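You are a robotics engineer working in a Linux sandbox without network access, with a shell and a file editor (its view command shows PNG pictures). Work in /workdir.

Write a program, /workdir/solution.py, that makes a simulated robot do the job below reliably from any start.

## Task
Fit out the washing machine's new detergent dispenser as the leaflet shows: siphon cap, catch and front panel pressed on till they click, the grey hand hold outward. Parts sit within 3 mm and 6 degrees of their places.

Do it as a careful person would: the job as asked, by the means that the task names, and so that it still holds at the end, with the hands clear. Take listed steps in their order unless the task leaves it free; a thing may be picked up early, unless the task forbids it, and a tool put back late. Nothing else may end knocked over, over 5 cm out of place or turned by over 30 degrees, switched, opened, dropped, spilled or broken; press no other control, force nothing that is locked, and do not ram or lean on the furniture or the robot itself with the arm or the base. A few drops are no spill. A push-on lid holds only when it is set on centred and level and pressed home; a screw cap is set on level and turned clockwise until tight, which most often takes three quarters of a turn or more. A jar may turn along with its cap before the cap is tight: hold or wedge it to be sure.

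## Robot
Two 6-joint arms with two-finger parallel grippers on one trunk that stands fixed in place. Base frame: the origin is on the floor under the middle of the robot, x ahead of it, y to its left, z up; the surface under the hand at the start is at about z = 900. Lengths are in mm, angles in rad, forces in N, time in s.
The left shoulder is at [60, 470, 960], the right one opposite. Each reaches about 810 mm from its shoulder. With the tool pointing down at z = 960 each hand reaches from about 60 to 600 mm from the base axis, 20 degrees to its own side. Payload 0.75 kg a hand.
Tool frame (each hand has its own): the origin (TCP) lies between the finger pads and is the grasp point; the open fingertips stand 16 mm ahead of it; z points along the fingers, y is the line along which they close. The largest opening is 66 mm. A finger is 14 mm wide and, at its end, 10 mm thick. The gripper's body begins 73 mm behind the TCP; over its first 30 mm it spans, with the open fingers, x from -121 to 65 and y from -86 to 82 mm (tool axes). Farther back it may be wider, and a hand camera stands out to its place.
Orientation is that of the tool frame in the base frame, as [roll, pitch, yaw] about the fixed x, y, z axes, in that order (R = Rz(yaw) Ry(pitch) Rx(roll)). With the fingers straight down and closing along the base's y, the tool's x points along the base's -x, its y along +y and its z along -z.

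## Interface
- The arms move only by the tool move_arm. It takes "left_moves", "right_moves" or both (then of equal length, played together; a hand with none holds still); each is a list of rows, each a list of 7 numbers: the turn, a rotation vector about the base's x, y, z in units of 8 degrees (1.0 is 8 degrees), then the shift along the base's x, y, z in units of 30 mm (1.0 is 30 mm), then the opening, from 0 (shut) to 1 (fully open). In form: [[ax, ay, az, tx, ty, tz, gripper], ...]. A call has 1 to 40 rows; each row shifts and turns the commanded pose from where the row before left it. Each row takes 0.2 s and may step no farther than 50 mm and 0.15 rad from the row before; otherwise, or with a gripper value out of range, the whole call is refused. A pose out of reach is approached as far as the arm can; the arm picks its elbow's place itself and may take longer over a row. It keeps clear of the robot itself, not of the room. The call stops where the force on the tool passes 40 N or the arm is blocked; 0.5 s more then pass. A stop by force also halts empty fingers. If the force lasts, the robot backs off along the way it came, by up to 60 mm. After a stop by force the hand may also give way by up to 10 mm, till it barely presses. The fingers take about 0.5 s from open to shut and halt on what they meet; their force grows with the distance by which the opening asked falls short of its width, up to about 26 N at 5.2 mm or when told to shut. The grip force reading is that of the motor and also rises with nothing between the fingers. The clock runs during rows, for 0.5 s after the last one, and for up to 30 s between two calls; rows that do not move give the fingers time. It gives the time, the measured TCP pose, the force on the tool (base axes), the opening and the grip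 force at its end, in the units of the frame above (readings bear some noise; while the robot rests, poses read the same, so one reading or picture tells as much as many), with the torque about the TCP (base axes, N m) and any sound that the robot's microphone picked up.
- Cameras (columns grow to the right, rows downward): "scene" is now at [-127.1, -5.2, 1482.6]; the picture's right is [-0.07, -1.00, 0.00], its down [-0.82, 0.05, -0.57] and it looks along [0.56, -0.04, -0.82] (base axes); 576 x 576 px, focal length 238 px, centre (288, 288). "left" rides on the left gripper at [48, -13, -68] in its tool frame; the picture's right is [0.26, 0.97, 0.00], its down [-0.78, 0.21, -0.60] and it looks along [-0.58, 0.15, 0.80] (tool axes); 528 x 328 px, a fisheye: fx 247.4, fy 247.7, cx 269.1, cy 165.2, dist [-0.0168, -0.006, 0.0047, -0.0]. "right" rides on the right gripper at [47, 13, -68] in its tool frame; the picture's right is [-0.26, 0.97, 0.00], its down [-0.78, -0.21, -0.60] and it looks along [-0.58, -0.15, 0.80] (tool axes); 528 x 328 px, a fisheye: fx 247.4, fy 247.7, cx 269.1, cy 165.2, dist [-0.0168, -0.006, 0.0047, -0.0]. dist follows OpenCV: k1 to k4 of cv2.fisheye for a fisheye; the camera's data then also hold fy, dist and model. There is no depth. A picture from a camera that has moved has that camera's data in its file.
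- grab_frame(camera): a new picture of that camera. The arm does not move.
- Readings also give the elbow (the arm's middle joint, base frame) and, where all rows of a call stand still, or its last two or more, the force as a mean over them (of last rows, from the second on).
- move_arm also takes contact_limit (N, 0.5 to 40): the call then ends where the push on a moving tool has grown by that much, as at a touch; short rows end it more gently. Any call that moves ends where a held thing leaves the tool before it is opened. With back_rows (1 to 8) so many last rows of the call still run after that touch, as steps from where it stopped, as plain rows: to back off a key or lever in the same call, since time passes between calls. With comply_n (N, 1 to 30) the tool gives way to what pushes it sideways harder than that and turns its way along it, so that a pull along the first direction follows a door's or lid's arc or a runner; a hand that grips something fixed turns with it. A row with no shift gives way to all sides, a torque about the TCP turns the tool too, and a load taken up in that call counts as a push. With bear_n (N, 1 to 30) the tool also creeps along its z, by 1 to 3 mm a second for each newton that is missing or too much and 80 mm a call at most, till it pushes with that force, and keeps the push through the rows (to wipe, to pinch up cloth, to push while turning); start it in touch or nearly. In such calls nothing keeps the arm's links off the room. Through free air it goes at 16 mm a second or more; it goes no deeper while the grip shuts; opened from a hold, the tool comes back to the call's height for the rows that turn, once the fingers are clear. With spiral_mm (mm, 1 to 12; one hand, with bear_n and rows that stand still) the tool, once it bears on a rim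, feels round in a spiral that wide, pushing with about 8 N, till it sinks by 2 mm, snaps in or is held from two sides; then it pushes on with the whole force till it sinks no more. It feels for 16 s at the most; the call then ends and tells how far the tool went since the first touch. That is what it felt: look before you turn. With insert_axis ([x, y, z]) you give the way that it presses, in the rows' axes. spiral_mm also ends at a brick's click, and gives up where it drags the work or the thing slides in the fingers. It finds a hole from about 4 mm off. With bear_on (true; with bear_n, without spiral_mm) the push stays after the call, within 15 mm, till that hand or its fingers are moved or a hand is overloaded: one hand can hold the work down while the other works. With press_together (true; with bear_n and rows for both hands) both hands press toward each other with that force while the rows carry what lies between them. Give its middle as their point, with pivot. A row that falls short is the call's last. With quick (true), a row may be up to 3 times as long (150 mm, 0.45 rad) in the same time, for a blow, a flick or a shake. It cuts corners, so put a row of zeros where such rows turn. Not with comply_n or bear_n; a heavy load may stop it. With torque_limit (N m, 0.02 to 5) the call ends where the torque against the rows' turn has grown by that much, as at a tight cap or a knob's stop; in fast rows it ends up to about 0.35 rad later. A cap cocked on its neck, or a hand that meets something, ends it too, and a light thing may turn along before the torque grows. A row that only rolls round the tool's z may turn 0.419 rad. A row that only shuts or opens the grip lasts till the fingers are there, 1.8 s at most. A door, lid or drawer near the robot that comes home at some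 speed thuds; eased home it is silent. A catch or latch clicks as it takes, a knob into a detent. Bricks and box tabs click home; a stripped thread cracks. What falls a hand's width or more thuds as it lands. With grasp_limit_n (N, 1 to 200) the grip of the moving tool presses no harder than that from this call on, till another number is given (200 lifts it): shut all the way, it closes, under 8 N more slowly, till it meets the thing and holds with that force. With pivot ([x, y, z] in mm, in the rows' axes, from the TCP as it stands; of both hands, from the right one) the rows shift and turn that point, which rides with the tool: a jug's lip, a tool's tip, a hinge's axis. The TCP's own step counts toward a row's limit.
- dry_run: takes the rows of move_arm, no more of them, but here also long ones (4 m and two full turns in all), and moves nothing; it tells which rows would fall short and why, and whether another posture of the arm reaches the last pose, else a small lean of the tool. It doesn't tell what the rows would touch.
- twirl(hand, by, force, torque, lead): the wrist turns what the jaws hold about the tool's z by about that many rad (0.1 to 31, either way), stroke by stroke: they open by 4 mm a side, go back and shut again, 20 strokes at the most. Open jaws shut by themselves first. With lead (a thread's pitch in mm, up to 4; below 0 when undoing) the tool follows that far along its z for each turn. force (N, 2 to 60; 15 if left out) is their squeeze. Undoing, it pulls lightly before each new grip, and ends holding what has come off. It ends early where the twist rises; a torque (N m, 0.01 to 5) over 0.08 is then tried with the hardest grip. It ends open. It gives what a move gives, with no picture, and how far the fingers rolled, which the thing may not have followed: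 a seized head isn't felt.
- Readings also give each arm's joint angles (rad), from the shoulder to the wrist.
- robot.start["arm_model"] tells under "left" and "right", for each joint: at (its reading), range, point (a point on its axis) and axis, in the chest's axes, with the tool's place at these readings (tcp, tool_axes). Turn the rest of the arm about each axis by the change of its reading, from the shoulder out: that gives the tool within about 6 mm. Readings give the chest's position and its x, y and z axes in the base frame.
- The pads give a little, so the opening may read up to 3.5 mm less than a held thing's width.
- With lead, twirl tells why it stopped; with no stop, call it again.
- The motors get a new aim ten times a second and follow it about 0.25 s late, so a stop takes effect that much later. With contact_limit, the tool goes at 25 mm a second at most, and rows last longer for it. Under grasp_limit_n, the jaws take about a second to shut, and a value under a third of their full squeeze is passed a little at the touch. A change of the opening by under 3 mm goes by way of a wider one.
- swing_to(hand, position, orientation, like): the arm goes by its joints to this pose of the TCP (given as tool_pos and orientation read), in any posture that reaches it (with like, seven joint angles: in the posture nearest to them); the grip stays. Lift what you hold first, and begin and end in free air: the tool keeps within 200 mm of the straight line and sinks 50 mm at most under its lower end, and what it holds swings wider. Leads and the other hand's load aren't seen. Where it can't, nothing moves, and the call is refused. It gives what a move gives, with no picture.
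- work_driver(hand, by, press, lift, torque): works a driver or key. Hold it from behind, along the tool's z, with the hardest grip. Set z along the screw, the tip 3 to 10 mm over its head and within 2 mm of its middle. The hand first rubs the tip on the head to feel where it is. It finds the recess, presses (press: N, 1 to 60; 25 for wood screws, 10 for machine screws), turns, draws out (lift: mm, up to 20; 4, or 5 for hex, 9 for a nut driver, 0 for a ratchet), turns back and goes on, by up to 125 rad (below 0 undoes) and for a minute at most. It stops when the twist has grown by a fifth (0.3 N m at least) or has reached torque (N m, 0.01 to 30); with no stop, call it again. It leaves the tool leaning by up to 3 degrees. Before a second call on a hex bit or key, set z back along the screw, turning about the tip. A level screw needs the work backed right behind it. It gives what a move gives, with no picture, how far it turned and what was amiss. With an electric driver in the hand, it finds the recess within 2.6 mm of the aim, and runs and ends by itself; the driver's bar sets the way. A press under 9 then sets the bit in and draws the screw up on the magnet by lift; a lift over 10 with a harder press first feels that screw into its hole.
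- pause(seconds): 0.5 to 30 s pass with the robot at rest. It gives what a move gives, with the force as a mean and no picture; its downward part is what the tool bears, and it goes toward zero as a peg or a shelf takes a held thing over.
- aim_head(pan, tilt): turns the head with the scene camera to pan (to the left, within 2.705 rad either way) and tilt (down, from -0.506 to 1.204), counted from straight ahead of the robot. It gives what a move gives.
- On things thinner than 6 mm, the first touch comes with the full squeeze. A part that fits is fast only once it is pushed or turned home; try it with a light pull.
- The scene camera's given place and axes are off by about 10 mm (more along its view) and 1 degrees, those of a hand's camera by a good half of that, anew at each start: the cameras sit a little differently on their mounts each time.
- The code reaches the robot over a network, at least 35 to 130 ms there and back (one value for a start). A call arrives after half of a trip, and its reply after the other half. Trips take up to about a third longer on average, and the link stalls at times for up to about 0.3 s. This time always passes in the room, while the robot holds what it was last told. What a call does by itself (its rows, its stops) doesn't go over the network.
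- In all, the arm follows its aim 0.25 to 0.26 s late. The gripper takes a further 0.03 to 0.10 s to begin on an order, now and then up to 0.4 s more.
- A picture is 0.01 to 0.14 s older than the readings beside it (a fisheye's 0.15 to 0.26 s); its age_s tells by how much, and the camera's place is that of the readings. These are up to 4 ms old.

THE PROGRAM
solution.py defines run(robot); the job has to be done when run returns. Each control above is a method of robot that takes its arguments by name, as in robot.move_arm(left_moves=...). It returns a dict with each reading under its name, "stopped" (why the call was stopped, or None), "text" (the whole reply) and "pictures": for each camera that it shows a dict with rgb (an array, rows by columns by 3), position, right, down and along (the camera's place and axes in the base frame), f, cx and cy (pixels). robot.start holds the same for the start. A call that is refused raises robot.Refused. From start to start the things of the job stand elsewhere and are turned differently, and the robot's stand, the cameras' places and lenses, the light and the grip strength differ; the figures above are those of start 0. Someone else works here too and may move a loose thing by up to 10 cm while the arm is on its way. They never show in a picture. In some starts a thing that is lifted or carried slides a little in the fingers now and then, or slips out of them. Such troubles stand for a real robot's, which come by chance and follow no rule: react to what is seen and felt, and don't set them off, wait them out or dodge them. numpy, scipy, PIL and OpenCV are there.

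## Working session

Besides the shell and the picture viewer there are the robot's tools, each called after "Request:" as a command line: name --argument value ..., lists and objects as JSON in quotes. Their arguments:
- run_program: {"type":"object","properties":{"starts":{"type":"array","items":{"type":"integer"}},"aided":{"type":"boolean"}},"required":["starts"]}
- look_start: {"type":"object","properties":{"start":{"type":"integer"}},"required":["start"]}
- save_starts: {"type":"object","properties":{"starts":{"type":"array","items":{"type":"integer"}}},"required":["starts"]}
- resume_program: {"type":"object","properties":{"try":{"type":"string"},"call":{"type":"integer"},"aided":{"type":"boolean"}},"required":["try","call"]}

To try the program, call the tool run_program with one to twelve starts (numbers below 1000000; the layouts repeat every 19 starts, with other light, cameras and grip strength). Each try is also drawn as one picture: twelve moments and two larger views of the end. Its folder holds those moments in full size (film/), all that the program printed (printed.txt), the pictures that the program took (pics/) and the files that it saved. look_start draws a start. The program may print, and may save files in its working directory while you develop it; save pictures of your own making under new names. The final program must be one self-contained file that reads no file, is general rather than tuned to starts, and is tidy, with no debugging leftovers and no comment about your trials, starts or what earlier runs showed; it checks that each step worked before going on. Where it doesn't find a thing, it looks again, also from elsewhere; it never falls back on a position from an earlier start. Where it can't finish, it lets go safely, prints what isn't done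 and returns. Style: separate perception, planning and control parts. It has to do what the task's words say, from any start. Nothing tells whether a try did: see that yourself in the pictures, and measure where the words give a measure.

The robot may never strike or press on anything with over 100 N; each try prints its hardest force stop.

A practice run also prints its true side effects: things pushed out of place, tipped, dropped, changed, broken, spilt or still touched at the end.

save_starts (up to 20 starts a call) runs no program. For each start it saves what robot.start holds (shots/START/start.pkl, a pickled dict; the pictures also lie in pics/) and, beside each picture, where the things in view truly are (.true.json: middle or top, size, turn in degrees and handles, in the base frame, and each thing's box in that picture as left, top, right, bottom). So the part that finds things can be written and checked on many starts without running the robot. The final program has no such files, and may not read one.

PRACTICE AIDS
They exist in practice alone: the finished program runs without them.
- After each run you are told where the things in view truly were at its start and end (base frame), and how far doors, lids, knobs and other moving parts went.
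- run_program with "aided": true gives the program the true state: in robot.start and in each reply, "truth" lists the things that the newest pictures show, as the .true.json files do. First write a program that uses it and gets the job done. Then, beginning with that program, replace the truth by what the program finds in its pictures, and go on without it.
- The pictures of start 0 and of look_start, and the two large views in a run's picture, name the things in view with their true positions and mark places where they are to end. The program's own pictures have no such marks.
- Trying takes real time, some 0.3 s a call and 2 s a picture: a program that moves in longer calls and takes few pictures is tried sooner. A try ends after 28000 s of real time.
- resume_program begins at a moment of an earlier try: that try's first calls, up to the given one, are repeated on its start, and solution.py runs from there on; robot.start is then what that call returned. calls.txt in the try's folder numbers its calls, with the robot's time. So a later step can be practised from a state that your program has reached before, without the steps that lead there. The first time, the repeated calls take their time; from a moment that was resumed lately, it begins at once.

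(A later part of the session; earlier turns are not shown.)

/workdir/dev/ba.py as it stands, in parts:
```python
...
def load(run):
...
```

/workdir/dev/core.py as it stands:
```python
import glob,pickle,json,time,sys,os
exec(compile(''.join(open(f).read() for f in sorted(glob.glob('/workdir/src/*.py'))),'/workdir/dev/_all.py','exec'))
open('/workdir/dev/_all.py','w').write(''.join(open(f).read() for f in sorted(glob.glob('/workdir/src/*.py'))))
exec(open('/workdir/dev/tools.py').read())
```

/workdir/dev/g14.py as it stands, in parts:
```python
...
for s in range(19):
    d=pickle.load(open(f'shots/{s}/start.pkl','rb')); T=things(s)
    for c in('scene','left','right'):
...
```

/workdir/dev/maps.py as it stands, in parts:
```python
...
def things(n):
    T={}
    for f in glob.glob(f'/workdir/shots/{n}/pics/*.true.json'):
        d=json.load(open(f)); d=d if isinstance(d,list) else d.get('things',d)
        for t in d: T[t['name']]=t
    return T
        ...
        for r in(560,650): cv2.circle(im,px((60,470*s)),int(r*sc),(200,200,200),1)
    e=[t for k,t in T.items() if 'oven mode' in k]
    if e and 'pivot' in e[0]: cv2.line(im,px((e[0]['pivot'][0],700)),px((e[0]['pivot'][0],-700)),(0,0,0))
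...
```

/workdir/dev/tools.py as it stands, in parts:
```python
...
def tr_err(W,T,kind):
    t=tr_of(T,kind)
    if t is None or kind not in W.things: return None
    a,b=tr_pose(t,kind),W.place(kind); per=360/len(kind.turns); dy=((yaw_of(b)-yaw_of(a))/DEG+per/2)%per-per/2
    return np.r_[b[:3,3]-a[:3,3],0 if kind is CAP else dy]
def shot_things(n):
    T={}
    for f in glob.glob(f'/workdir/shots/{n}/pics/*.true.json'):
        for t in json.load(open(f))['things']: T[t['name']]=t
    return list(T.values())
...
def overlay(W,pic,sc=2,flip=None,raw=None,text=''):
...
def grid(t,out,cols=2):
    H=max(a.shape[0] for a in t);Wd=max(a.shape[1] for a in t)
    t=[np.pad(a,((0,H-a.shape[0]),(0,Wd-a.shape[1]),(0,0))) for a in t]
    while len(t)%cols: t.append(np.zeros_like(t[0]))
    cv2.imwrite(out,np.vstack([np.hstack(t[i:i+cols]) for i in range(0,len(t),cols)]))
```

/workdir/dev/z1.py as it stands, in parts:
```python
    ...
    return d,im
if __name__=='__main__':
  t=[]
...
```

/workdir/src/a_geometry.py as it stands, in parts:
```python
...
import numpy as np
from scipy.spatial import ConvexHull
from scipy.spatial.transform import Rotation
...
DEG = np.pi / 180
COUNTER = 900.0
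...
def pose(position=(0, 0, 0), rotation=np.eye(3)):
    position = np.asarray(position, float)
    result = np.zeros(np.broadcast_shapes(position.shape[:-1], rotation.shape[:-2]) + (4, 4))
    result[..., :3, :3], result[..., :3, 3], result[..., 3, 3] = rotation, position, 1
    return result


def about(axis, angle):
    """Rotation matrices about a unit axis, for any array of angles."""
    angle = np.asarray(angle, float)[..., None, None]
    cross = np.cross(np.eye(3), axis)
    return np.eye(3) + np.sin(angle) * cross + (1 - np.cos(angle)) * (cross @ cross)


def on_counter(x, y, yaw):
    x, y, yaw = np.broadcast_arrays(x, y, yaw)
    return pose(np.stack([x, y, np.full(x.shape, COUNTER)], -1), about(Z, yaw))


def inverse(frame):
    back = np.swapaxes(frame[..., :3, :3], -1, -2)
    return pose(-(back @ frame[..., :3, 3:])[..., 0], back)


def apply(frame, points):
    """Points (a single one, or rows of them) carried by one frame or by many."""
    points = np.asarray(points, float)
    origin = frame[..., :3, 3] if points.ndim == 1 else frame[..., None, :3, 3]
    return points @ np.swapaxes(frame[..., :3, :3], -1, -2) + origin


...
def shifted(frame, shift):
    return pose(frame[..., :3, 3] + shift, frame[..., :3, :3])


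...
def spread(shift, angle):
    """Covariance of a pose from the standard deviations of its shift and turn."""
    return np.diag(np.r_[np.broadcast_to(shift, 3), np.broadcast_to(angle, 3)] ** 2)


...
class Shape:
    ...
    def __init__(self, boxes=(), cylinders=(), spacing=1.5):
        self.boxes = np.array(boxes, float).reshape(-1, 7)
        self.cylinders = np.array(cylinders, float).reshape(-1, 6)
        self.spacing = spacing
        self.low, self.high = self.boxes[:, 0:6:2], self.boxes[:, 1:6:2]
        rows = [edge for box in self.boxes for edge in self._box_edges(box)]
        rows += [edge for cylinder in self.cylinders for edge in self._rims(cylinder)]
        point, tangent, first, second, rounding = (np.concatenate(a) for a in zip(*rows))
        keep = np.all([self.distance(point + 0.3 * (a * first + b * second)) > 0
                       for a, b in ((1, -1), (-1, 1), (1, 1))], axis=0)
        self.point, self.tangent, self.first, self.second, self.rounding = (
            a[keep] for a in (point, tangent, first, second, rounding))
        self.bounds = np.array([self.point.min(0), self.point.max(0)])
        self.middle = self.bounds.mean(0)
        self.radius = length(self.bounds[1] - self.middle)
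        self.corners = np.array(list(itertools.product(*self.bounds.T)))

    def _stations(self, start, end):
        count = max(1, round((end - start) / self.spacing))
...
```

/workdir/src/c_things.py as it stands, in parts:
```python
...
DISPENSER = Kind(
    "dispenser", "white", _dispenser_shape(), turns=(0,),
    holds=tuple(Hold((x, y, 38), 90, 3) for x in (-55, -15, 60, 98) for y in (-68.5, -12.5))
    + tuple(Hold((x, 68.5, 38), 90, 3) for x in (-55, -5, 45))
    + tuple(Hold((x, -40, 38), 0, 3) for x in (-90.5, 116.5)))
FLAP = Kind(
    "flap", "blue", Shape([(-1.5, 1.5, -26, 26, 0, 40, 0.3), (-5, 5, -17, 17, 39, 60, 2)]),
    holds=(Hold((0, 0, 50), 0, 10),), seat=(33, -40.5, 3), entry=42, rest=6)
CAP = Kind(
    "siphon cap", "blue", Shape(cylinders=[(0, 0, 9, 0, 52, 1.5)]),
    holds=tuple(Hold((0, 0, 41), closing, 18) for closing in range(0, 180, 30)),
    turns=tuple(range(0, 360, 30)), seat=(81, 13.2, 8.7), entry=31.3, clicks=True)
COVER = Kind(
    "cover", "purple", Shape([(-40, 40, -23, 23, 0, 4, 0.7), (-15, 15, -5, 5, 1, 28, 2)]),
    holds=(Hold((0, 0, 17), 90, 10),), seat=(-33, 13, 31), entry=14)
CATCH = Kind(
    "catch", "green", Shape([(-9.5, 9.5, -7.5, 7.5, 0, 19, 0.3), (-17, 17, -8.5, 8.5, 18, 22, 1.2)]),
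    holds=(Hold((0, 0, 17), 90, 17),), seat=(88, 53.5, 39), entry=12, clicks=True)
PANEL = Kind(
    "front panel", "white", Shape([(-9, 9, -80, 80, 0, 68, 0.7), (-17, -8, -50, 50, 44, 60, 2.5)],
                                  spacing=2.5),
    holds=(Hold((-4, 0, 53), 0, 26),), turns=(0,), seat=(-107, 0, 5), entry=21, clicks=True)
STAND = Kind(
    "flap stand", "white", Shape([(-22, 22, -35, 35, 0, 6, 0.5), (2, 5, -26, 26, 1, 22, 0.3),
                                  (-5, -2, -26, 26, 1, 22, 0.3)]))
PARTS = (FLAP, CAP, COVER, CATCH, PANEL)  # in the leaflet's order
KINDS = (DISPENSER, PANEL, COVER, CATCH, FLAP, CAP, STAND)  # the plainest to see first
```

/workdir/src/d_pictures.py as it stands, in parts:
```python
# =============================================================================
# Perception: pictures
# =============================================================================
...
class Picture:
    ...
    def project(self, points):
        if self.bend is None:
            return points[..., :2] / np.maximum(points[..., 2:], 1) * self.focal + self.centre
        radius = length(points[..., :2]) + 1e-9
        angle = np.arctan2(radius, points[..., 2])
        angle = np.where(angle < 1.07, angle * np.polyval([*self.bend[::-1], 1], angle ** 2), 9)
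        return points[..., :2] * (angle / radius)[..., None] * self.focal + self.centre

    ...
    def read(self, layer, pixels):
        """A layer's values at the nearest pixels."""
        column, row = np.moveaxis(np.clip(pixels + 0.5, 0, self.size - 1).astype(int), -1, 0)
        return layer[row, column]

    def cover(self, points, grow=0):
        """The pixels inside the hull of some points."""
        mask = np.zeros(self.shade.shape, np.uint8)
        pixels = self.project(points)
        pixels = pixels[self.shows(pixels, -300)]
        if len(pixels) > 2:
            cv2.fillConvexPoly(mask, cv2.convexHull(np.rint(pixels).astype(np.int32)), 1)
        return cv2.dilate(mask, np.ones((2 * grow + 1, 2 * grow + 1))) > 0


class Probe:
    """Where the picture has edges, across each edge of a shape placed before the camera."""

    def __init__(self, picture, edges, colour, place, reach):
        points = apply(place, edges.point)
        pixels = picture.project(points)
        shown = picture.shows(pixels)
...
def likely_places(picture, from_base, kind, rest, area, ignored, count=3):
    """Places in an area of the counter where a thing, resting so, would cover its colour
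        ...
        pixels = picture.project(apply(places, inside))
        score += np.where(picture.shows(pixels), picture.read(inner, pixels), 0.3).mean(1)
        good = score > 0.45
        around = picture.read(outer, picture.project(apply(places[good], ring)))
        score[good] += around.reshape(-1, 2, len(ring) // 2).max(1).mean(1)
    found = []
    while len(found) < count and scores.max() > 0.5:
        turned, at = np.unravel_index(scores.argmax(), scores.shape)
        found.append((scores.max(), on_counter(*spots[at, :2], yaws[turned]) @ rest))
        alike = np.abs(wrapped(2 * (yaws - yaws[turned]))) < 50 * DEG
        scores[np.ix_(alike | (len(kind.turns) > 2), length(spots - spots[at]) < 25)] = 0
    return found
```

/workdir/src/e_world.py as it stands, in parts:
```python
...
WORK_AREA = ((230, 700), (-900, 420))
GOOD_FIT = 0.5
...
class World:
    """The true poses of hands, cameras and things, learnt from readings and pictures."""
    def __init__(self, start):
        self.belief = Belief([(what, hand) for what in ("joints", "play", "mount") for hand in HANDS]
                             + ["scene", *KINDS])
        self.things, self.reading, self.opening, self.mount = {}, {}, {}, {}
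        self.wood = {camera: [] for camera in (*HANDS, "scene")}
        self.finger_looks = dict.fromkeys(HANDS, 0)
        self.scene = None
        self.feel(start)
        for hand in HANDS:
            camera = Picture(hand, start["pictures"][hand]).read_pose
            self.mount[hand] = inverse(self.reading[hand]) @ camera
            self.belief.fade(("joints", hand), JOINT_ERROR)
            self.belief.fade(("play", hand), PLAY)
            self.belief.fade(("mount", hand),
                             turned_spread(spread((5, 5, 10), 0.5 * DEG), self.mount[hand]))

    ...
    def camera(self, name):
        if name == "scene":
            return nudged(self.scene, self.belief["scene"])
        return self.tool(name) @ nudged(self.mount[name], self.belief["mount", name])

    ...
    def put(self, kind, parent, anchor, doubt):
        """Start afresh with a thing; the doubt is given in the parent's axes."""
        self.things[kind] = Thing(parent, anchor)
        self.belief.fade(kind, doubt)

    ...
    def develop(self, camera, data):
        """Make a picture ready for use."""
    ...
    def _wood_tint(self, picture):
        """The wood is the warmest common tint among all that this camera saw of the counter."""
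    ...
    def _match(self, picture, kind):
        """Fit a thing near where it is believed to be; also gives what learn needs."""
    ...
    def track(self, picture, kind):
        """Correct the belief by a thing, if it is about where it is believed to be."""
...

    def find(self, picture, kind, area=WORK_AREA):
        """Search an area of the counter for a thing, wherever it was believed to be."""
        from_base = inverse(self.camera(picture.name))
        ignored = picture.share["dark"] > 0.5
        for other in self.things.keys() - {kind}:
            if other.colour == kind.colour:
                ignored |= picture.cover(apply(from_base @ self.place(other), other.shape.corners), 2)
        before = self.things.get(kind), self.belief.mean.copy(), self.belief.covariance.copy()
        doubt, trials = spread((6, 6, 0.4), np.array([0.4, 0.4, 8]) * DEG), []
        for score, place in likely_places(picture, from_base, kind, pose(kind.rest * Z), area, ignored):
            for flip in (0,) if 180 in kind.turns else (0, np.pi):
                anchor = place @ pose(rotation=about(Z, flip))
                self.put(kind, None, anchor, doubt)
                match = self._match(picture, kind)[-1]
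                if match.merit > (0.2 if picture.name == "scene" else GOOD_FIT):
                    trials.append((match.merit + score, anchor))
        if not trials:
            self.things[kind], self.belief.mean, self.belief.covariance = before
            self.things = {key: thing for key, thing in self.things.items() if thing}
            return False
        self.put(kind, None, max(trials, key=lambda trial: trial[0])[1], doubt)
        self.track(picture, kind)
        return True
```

View /workdir/view/a.png

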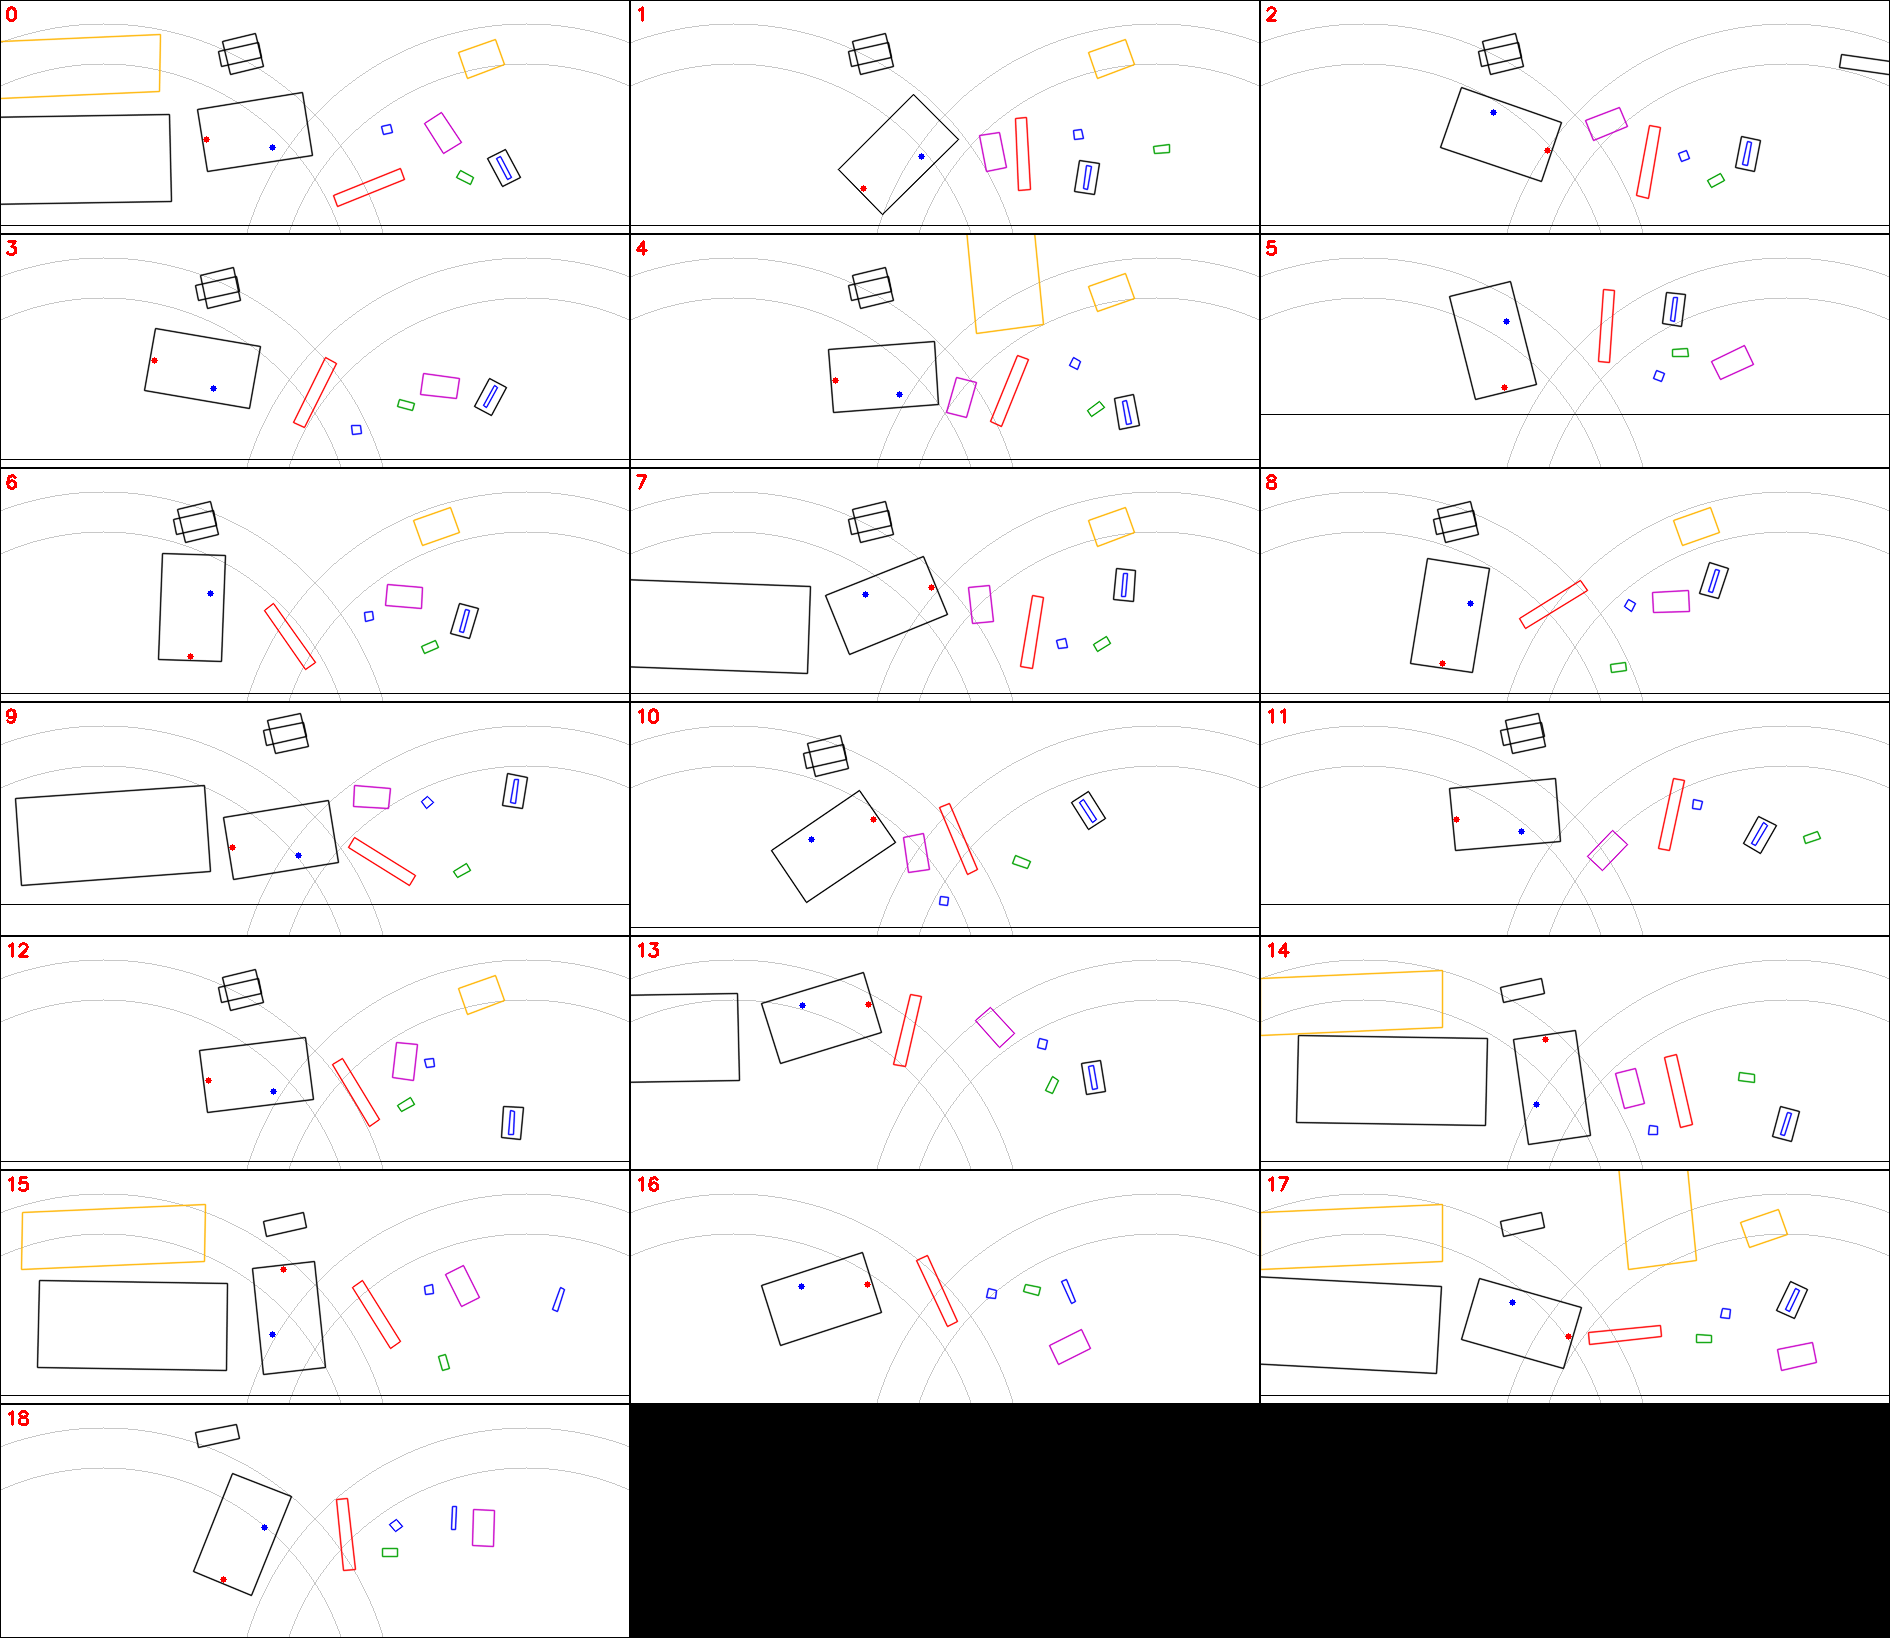

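```bash
cd /workdir && df -h . | tail -1 && rm dev/disp_ba.pkl && python3 - <<'E'
import re
p='src/c_things.py'; s=open(p).read()
s=s.replace("KINDS = (DISPENSER, PANEL, COVER, CATCH, FLAP, CAP, STAND)  # the plainest to see first","KINDS = (DISPENSER, PANEL, COVER, CATCH, CAP, FLAP)  # the plainest to see first")
open(p,'w').write(s)
p='src/e_world.py'; s=open(p).read()
s=s.replace('+ ["scene", *KINDS])','+ ["scene", STAND, *KINDS])')
old=s[s.index("    def find(self"):]
new='''    def find(self, picture, kind, area=WORK_AREA):
        """Search an area of the counter for a thing, wherever it was believed to be."""
        from_base = inverse(self.camera(picture.name))
        ignored = picture.share["dark"] > 0.5
        for other in self.things.keys() - {kind, STAND}:
            if other.colour == kind.colour:
                ignored |= picture.cover(apply(from_base @ self.place(other), other.shape.outline), 2)
        before = self.things.get(kind), self.belief.mean.copy(), self.belief.covariance.copy()
        doubt, trials = spread((6, 6, 0.4), np.array([0.4, 0.4, 8]) * DEG), []
        for place in likely_places(picture, from_base, kind, pose(kind.rest * Z), area, ignored):
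            for flip in (0,) if 180 in kind.turns else (0, np.pi):
                anchor = place @ pose(rotation=about(Z, flip))
                self.put(kind, None, anchor, doubt)
                match = self._match(picture, kind)[-1]
                if match.merit > (0.2 if picture.name == "scene" else GOOD_FIT):
                    filled = picture.filling(apply(match.place, kind.shape.outline), kind.colour, ignored)
                    trials.append((match.merit + filled, anchor))
        if not trials:
            self.things[kind], self.belief.mean, self.belief.covariance = before
            self.things = {key: thing for key, thing in self.things.items() if thing}
            return False
        self.put(kind, None, max(trials, key=lambda trial: trial[0])[1], doubt)
        self.track(picture, kind)
        return True


'''
s=s.replace(old,new); open(p,'w').write(s)
p='src/a_geometry.py'; s=open(p).read()
s=s.replace("""        self.corners = np.array(list(itertools.product(*self.bounds.T)))
""","""        self.corners = np.array(list(itertools.product(*self.bounds.T)))
        self.outline = self.point[ConvexHull(self.point).vertices]
""")
open(p,'w').write(s)
p='src/d_pictures.py'; s=open(p).read()
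s=s.replace("""        return cv2.dilate(mask, np.ones((2 * grow + 1, 2 * grow + 1))) > 0
""","""        return cv2.dilate(mask, np.ones((2 * grow + 1, 2 * grow + 1))) > 0

    def filling(self, points, colour, ignored):
        \"\"\"How well a colour fills the hull of some points, with bare wood all round it.\"\"\"
        inside, around = self.cover(points), self.cover(points, 5) & ~self.cover(points, 1)
        inside, around = inside & ~ignored, around & ~ignored
        own, wood = self.share[colour], self.share["wood"]
        return own[inside].sum() / (inside.sum() + 1) + (wood - own)[around].sum() / (around.sum() + 1)
""")
s=s.replace("found.append((scores.max(), on_counter(*spots[at, :2], yaws[turned]) @ rest))","found.append(on_counter(*spots[at, :2], yaws[turned]) @ rest)")
open(p,'w').write(s)
E
cat > dev/t1.py <<'E'
exec(open('/workdir/dev/core.py').read())
ims=[]
for s in map(int,sys.argv[1:]):
    d=pickle.load(open(f'shots/{s}/start.pkl','rb')); T=shot_things(s); W=World(d); t=time.time()
    pic=W.develop('scene',d['pictures']['scene']); out=[]
    for k in KINDS:
        t=time.time(); f=W.find(pic,k); e=tr_err(W,T,k); out.append(f"{k.name[:6]} {None if e is None else e[[0,1,3]].round().astype(int)} {time.time()-t:.1f}")
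    print(s,' | '.join(out),flush=True)
    ims.append(overlay(W,pic,2)[200:800,100:1050])
grid(ims[:6],'view/a.png',2)
E
export OMP_NUM_THREADS=1 OPENBLAS_NUM_THREADS=1; (python3 dev/t1.py 0 1 2 3 4 5 6 7 8 9 > /tmp/a.txt &  python3 dev/t1.py 10 11 12 13 14 15 16 17 18 > /tmp/b.txt; wait); cat /tmp/a.txt /tmp/b.txt
```

```text
/dev/vda        252G  1.7G   80G   3% /
0 dispen [27 -8 -1] 2.8 | front  [26 -9  0] 1.6 | cover [ 30 -11  -1] 0.4 | catch [26 -9 -3] 0.3 | siphon [ 28 -10   0] 0.3 | flap [ 17  -4 -34] 0.3
1 dispen [-4  3  0] 3.1 | front  [-3  0 -2] 1.6 | cover [0 1 0] 0.5 | catch [-2 -3 -2] 0.4 | siphon [-2 -1  0] 0.4 | flap [-1  7 16] 0.4
2 dispen [-13  23   0] 3.1 | front  [-9 22  0] 1.3 | cover [-7 24  1] 0.4 | catch [-6 22 -1] 0.3 | siphon [-7 23  0] 0.4 | flap [-15  26  -8] 0.4
3 dispen [15 15  0] 3.0 | front  [17 18  1] 1.6 | cover [25 23  0] 0.5 | catch [23 22  5] 0.3 | siphon [22 19  0] 0.4 | flap [15 32 -1] 0.3
4 dispen [-26  19   1] 2.9 | front  [-24  19   0] 1.2 | cover [-22  19   1] 0.9 | catch [-20  18  10] 0.5 | siphon [-18  19   0] 0.5 | flap [-26  23 -16] 0.4
5 dispen [10 14  0] 5.0 | front  [ 7 15  0] 3.3 | cover [ 5 17 -1] 0.8 | catch [  8  16 -55] 0.3 | siphon [ 6 16  0] 0.3 | flap None 0.1
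6 dispen [  6 -12   0] 3.5 | front  [ 10 -12 180] 1.3 | cover [ 11 -15  -3] 0.4 | catch [  6 -15  21] 0.3 | siphon [  9 -14   0] 0.2 | flap [  2 -13 -10] 0.2
7 dispen [1 2 0] 3.0 | front  [-2  6 -1] 1.4 | cover [ 2  4 -2] 0.5 | catch [-1  9 -5] 0.3 | siphon [-1  7  0] 0.4 | flap [-12  15 -14] 0.4
8 dispen [ 6 14  0] 3.9 | front  [   7   16 -179] 1.6 | cover [12 20  0] 0.4 | catch [10 16  7] 0.3 | siphon [ 9 18  0] 0.3 | flap [ 1 24  1] 0.3
9 dispen [9 0 2] 4.0 | front  [  17   -1 -180] 2.5 | cover [22 -3 -1] 0.4 | catch [21 -8  7] 0.3 | siphon [23 -4  0] 0.2 | flap [10  0  3] 0.3
10 dispen [ 0 -3  0] 3.5 | front  [ -5  -6 180] 1.4 | cover [-1 -4 -1] 0.5 | catch [ -3  -4 -46] 0.4 | siphon [-2 -4  0] 0.4 | flap [-18   0 -19] 0.4
11 dispen [  2 -23  -1] 2.8 | front  [ -4 -19  -1] 1.7 | cover [  2 -18  -1] 0.4 | catch [ -7 -16  14] 0.3 | siphon [ -3 -19   0] 0.2 | flap [ -7 -15   0] 0.2
12 dispen [-19  -6   0] 2.6 | front  [-7  0  0] 1.3 | cover [-5 -1  1] 0.4 | catch [-7 -2  6] 0.3 | siphon [-5 -2  0] 0.3 | flap [ -7  -1 -15] 0.3
13 dispen [ 1  1 -2] 3.3 | front  [-3  1  0] 1.8 | cover [-5  0 -3] 0.4 | catch [-6  1 -8] 0.3 | siphon [-10   2   0] 0.3 | flap [-21   8 -15] 0.3
14 dispen [-35 -13  -1] 4.1 | front  [ -36  -11 -179] 2.4 | cover [-35 -14   0] 0.6 | catch [-33 -14 -10] 0.3 | siphon [-33 -13   0] 0.4 | flap [-34  -8  10] 0.4
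15 dispen [19  1  0] 4.3 | front  [38  7  1] 2.5 | cover [45  7 -1] 0.7 | catch [ 39   6 -12] 0.3 | siphon [45  4  0] 0.2 | flap [ 58  -1 -13] 0.4
16 dispen [-9 24  1] 2.8 | front  [  -4   26 -179] 1.2 | cover [ 1 26 -1] 0.4 | catch [ 1 26 51] 0.3 | siphon [-4 27  0] 0.4 | flap [-11  32 -11] 0.4
17 dispen [-12  13   0] 4.0 | front  [-10  14   0] 2.0 | cover [-9 14  0] 0.6 | catch [-11  14  -4] 0.4 | siphon [-11  14   0] 0.3 | flap [-16  18  -7] 0.3
18 dispen [ -8 -14   2] 3.5 | front  [  4 -19   1] 2.2 | cover [ 16 -30   1] 0.5 | catch [  5 -22  -4] 0.3 | siphon [  7 -23   0] 0.3 | flap [ 26 -30 -23] 0.3
```

```bash
cd /workdir && cat > src/f_counter.py <<'E'
class Counter:
    """Where the counter ends and what else stands on it, as a scene picture shows it.

    A thing can only stand as high as the picture shows no wood along its upright."""
    PACE = 10.0
    LOW, HIGH = np.array([150, -1000, COUNTER]), np.array([900, 900, COUNTER + 290])
    LIP = 21.0  # the counter's front face makes it seem to reach this much nearer

    def __init__(self, world, picture):
        from_base = inverse(world.camera("scene"))
        known = np.any([picture.cover(apply(from_base @ world.place(kind), kind.shape.outline), 3)
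                        for kind in world.things], axis=0)
        wood = cv2.medianBlur(picture.share["wood"].astype(np.float32), 3) > 0.5
        foreign = cv2.morphologyEx(np.uint8(~wood & ~known), cv2.MORPH_OPEN, np.ones((3, 3)))
        foreign = cv2.morphologyEx(foreign, cv2.MORPH_CLOSE, np.ones((7, 7))) > 0

        axes = [np.arange(low, high, self.PACE) for low, high in zip(self.LOW, self.HIGH)]
        cells = np.stack(np.meshgrid(*axes, indexing="ij"), -1)
        pixels = picture.project(apply(from_base, cells.reshape(-1, 3))).reshape(cells.shape[:3] + (2,))
        foreign, known = picture.read(foreign, pixels), picture.read(known, pixels)
        bare = (~foreign[:, np.abs(axes[1] + 150) < 300, 0]).mean(1)
        first = np.argmax(np.convolve(bare > 0.6, np.ones(8), "valid") == 8)
        self.edge = axes[0][first] - self.PACE * (bare[max(first - 2, 0):first].sum() + 0.5) + self.LIP

        standing = np.logical_and.accumulate(foreign | known, axis=2)
        standing &= (standing & foreign).any(2, keepdims=True) & (cells[..., 0] > self.edge + 20)
        for kind in world.things:
            feet = apply(inverse(world.place(kind)), cells[:, :, 0].reshape(-1, 3))
            standing[(kind.shape.distance(feet) < 20).reshape(cells.shape[:2])] = False
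        tall = standing & standing[:, :, 20:21]
        self.tall, self.low = (distance_transform_edt(np.pad(~solid, ((0, 0), (0, 0), (0, 15)), constant_values=True), self.PACE)
                               - self.PACE / 2 for solid in (tall, standing))

    def distance(self, field, points):
        cell = np.clip(np.rint((points - self.LOW) / self.PACE), 0, np.array(field.shape) - 1)
        return field[tuple(np.moveaxis(cell.astype(int), -1, 0))]


E
sed -i 's/^from scipy.spatial import ConvexHull/from scipy.ndimage import distance_transform_edt\nfrom scipy.spatial import ConvexHull/' src/a_geometry.py
cat > dev/t2.py <<'E'
exec(open('/workdir/dev/core.py').read())
ims=[]
def cmap(C,W,T):
    h=(C.low<0).sum(2)*10; im=cv2.applyColorMap(np.uint8(h*255/290),cv2.COLORMAP_JET); im[h==0]=255; sc=4
    im=cv2.resize(im[::-1,::-1],None,fx=sc,fy=sc,interpolation=cv2.INTER_NEAREST)
    px=lambda p:(int((C.HIGH[1]-5-p[1])/10*sc),int((C.HIGH[0]-5-p[0])/10*sc))
    cv2.line(im,px((C.edge,900)),px((C.edge,-1000)),(0,0,0))
    for t in T:
        if 'size' in t and t['centre'][2]>890:
            R=about(Z,t['yaw']*DEG)[:2,:2]; hh=np.array(t['size'][:2])/2
            cv2.polylines(im,[np.array([px(R@(hh*c)+t['centre'][:2]) for c in((1,1),(1,-1),(-1,-1),(-1,1))])],True,(0,160,0),1)
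    return im
if __name__=='__main__':
  for s in map(int,sys.argv[1:]):
    d=pickle.load(open(f'shots/{s}/start.pkl','rb')); T=shot_things(s); W=World(d)
    pic=W.develop('scene',d['pictures']['scene'])
    for k in KINDS: W.find(pic,k)
    if FLAP in W.things: W.put(STAND,None,shifted(W.place(FLAP),-6*Z),spread(3,.1))
    t=time.time(); C=Counter(W,pic); e=[x['pivot'][0] for x in T if 'oven mode' in x['name']]
    print(s,round(C.edge-tr_err(W,T,COVER)[0]),e,round(time.time()-t,1),flush=True)
    a=d['pictures']['scene']['rgb'][100:400,:,::-1].copy(); b=a.copy(); b[pic.share['wood'][100:400]<.5]//=3
    ims.append(np.hstack([a,b,cmap(C,W,T)]))
  grid(ims,'view/a.png',1)
E
python3 dev/t2.py 0 2 4 11 13 16
```

```text
0 276 [260.0] 0.7
2 282 [260.0] 0.6
4 283 [260.0] 0.6
11 324 [310.0] 0.5
13 371 [] 0.6
16 323 [] 0.6
```

View /workdir/view/a.png

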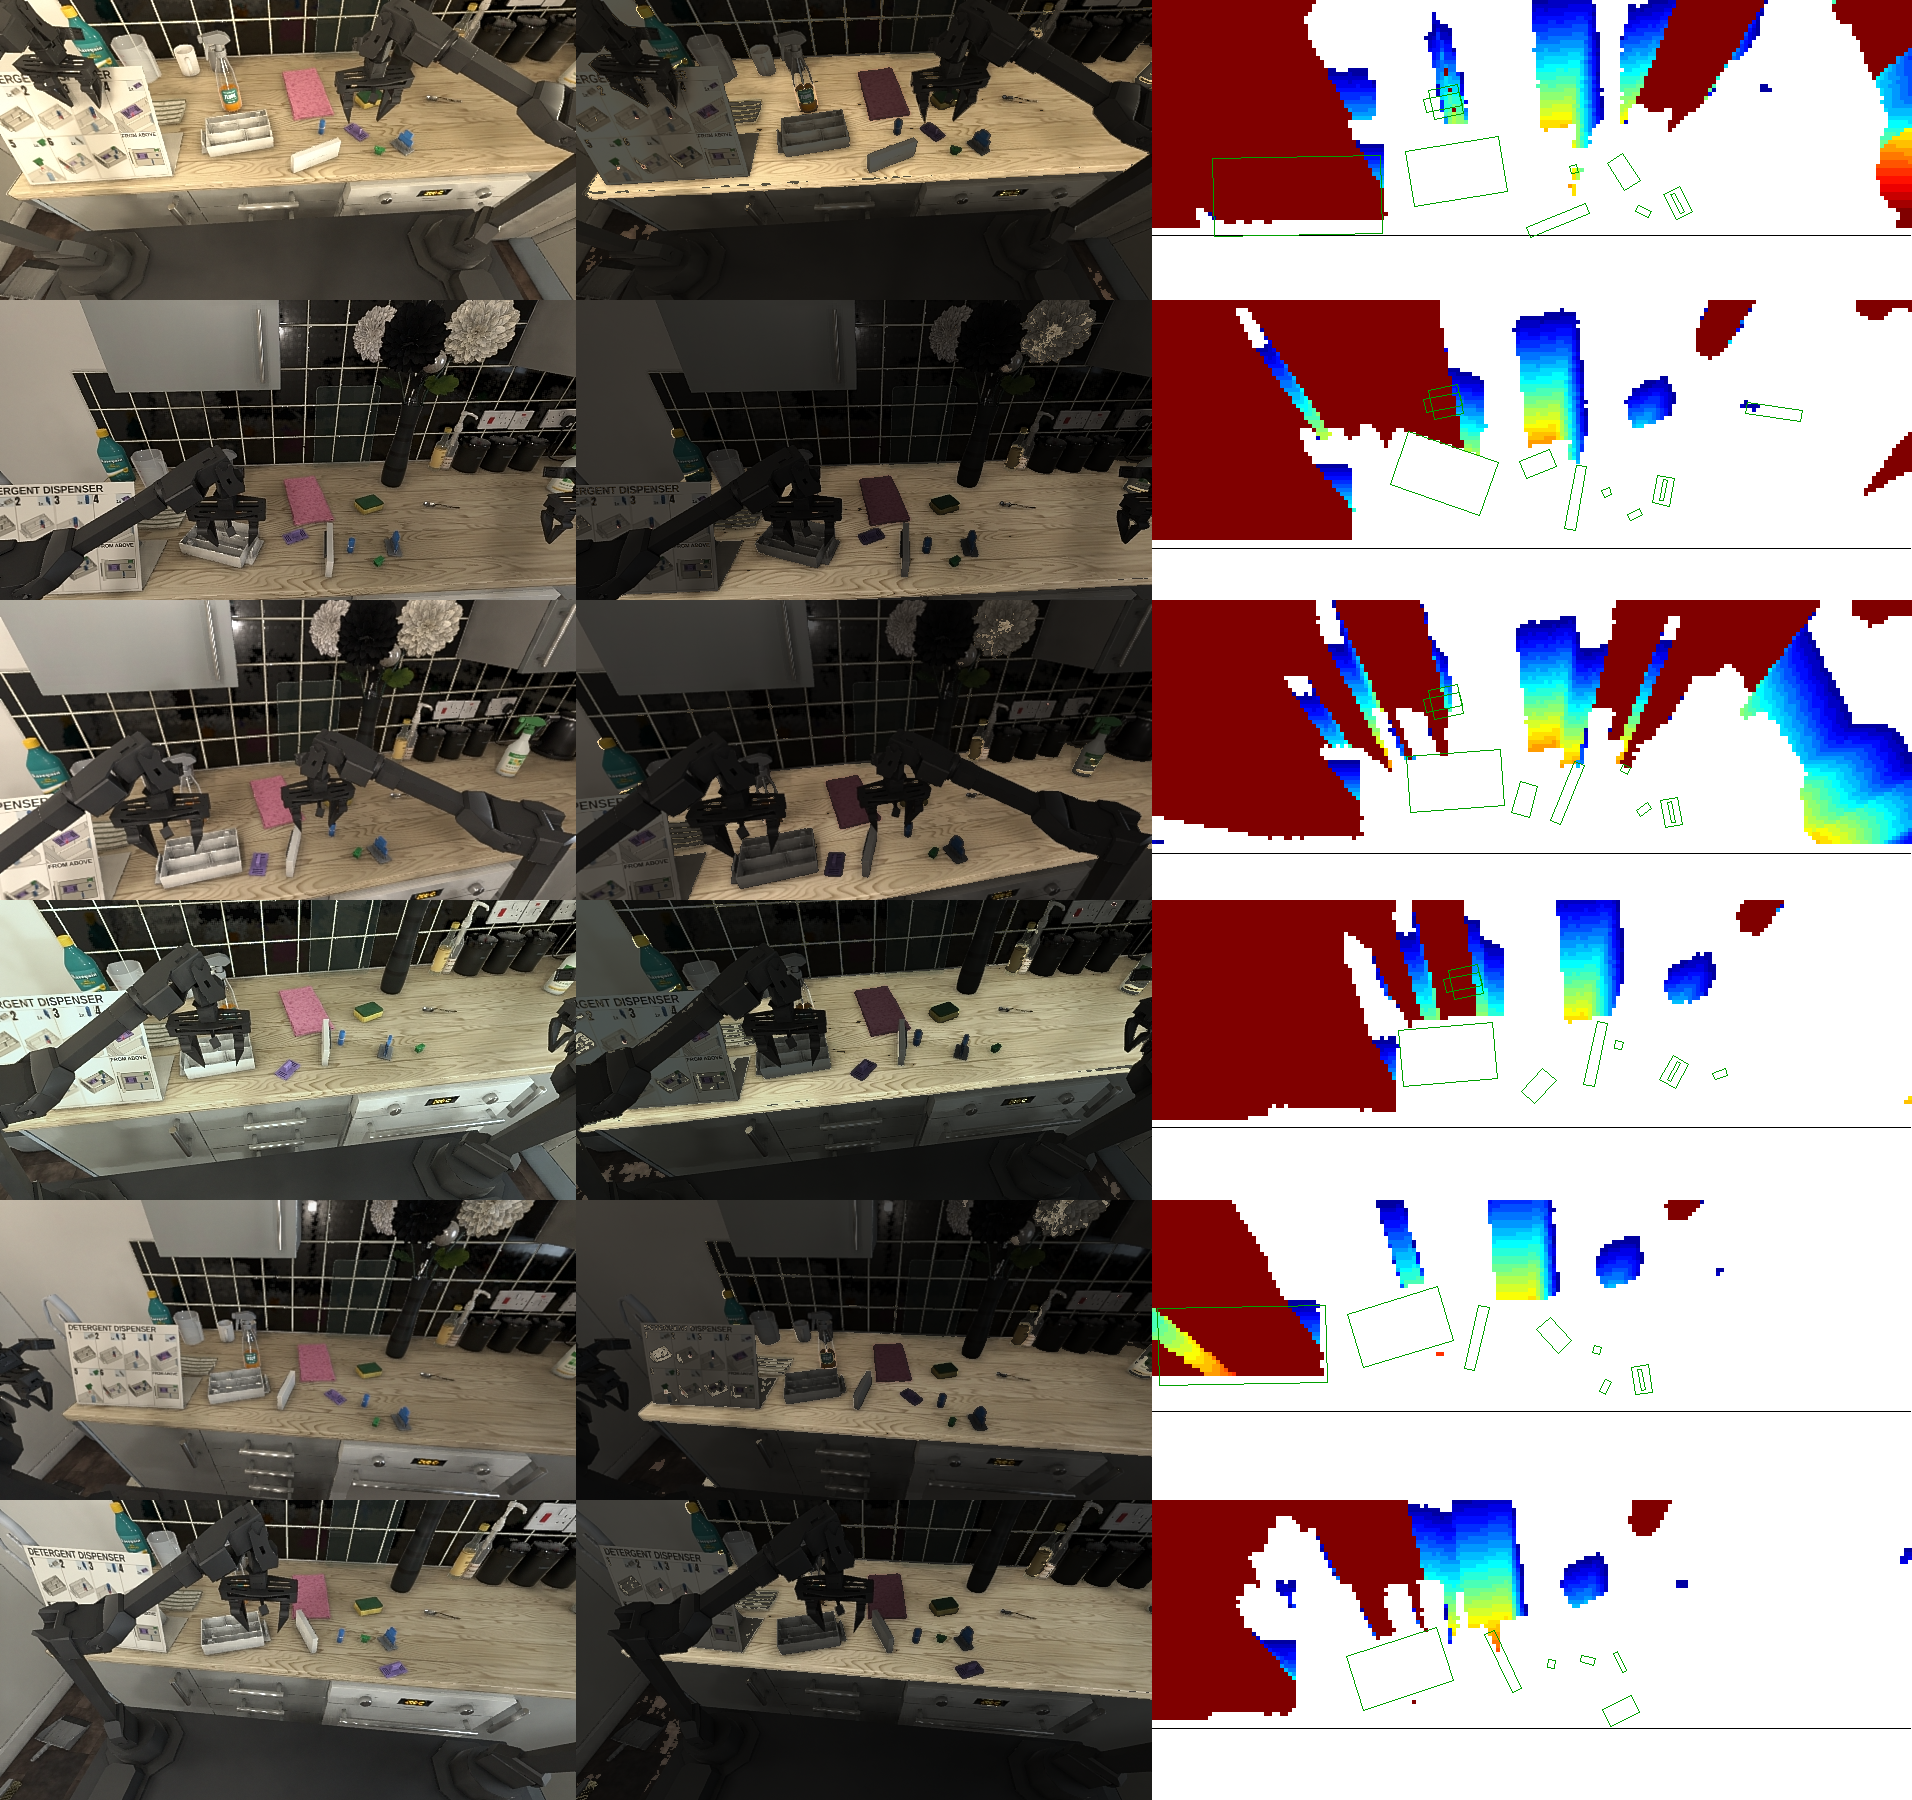

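```bash
cd /workdir && cat > dev/g1.py <<'E'
exec(open('/workdir/dev/core.py').read())
ims=[]
for s in range(19):
    d=pickle.load(open(f'shots/{s}/start.pkl','rb')); T=shot_things(s); W=World(d)
    pic=W.develop('scene',d['pictures']['scene']); b=[t for t in T if t['name']=='floor spray bottle']
    if not b: continue
    u=pic.project(apply(inverse(W.camera('scene')),np.array(b[0]['centre']))).astype(int)
    sl=np.s_[u[1]-60:u[1]+45,u[0]-30:u[0]+30]; w=W._wood_tint(pic); uu=(pic.tint-w)[...,0]
    a=d['pictures']['scene']['rgb'][sl][:,:,::-1]; m=cv2.applyColorMap(np.uint8(np.clip(uu[sl]*400+100,0,255)),cv2.COLORMAP_JET)
    ims.append(cv2.resize(np.hstack([a,m]),None,fx=3,fy=3,interpolation=cv2.INTER_NEAREST))
grid(ims,'view/a.png',5)
E
python3 dev/g1.py
```

```text
(no output)
```

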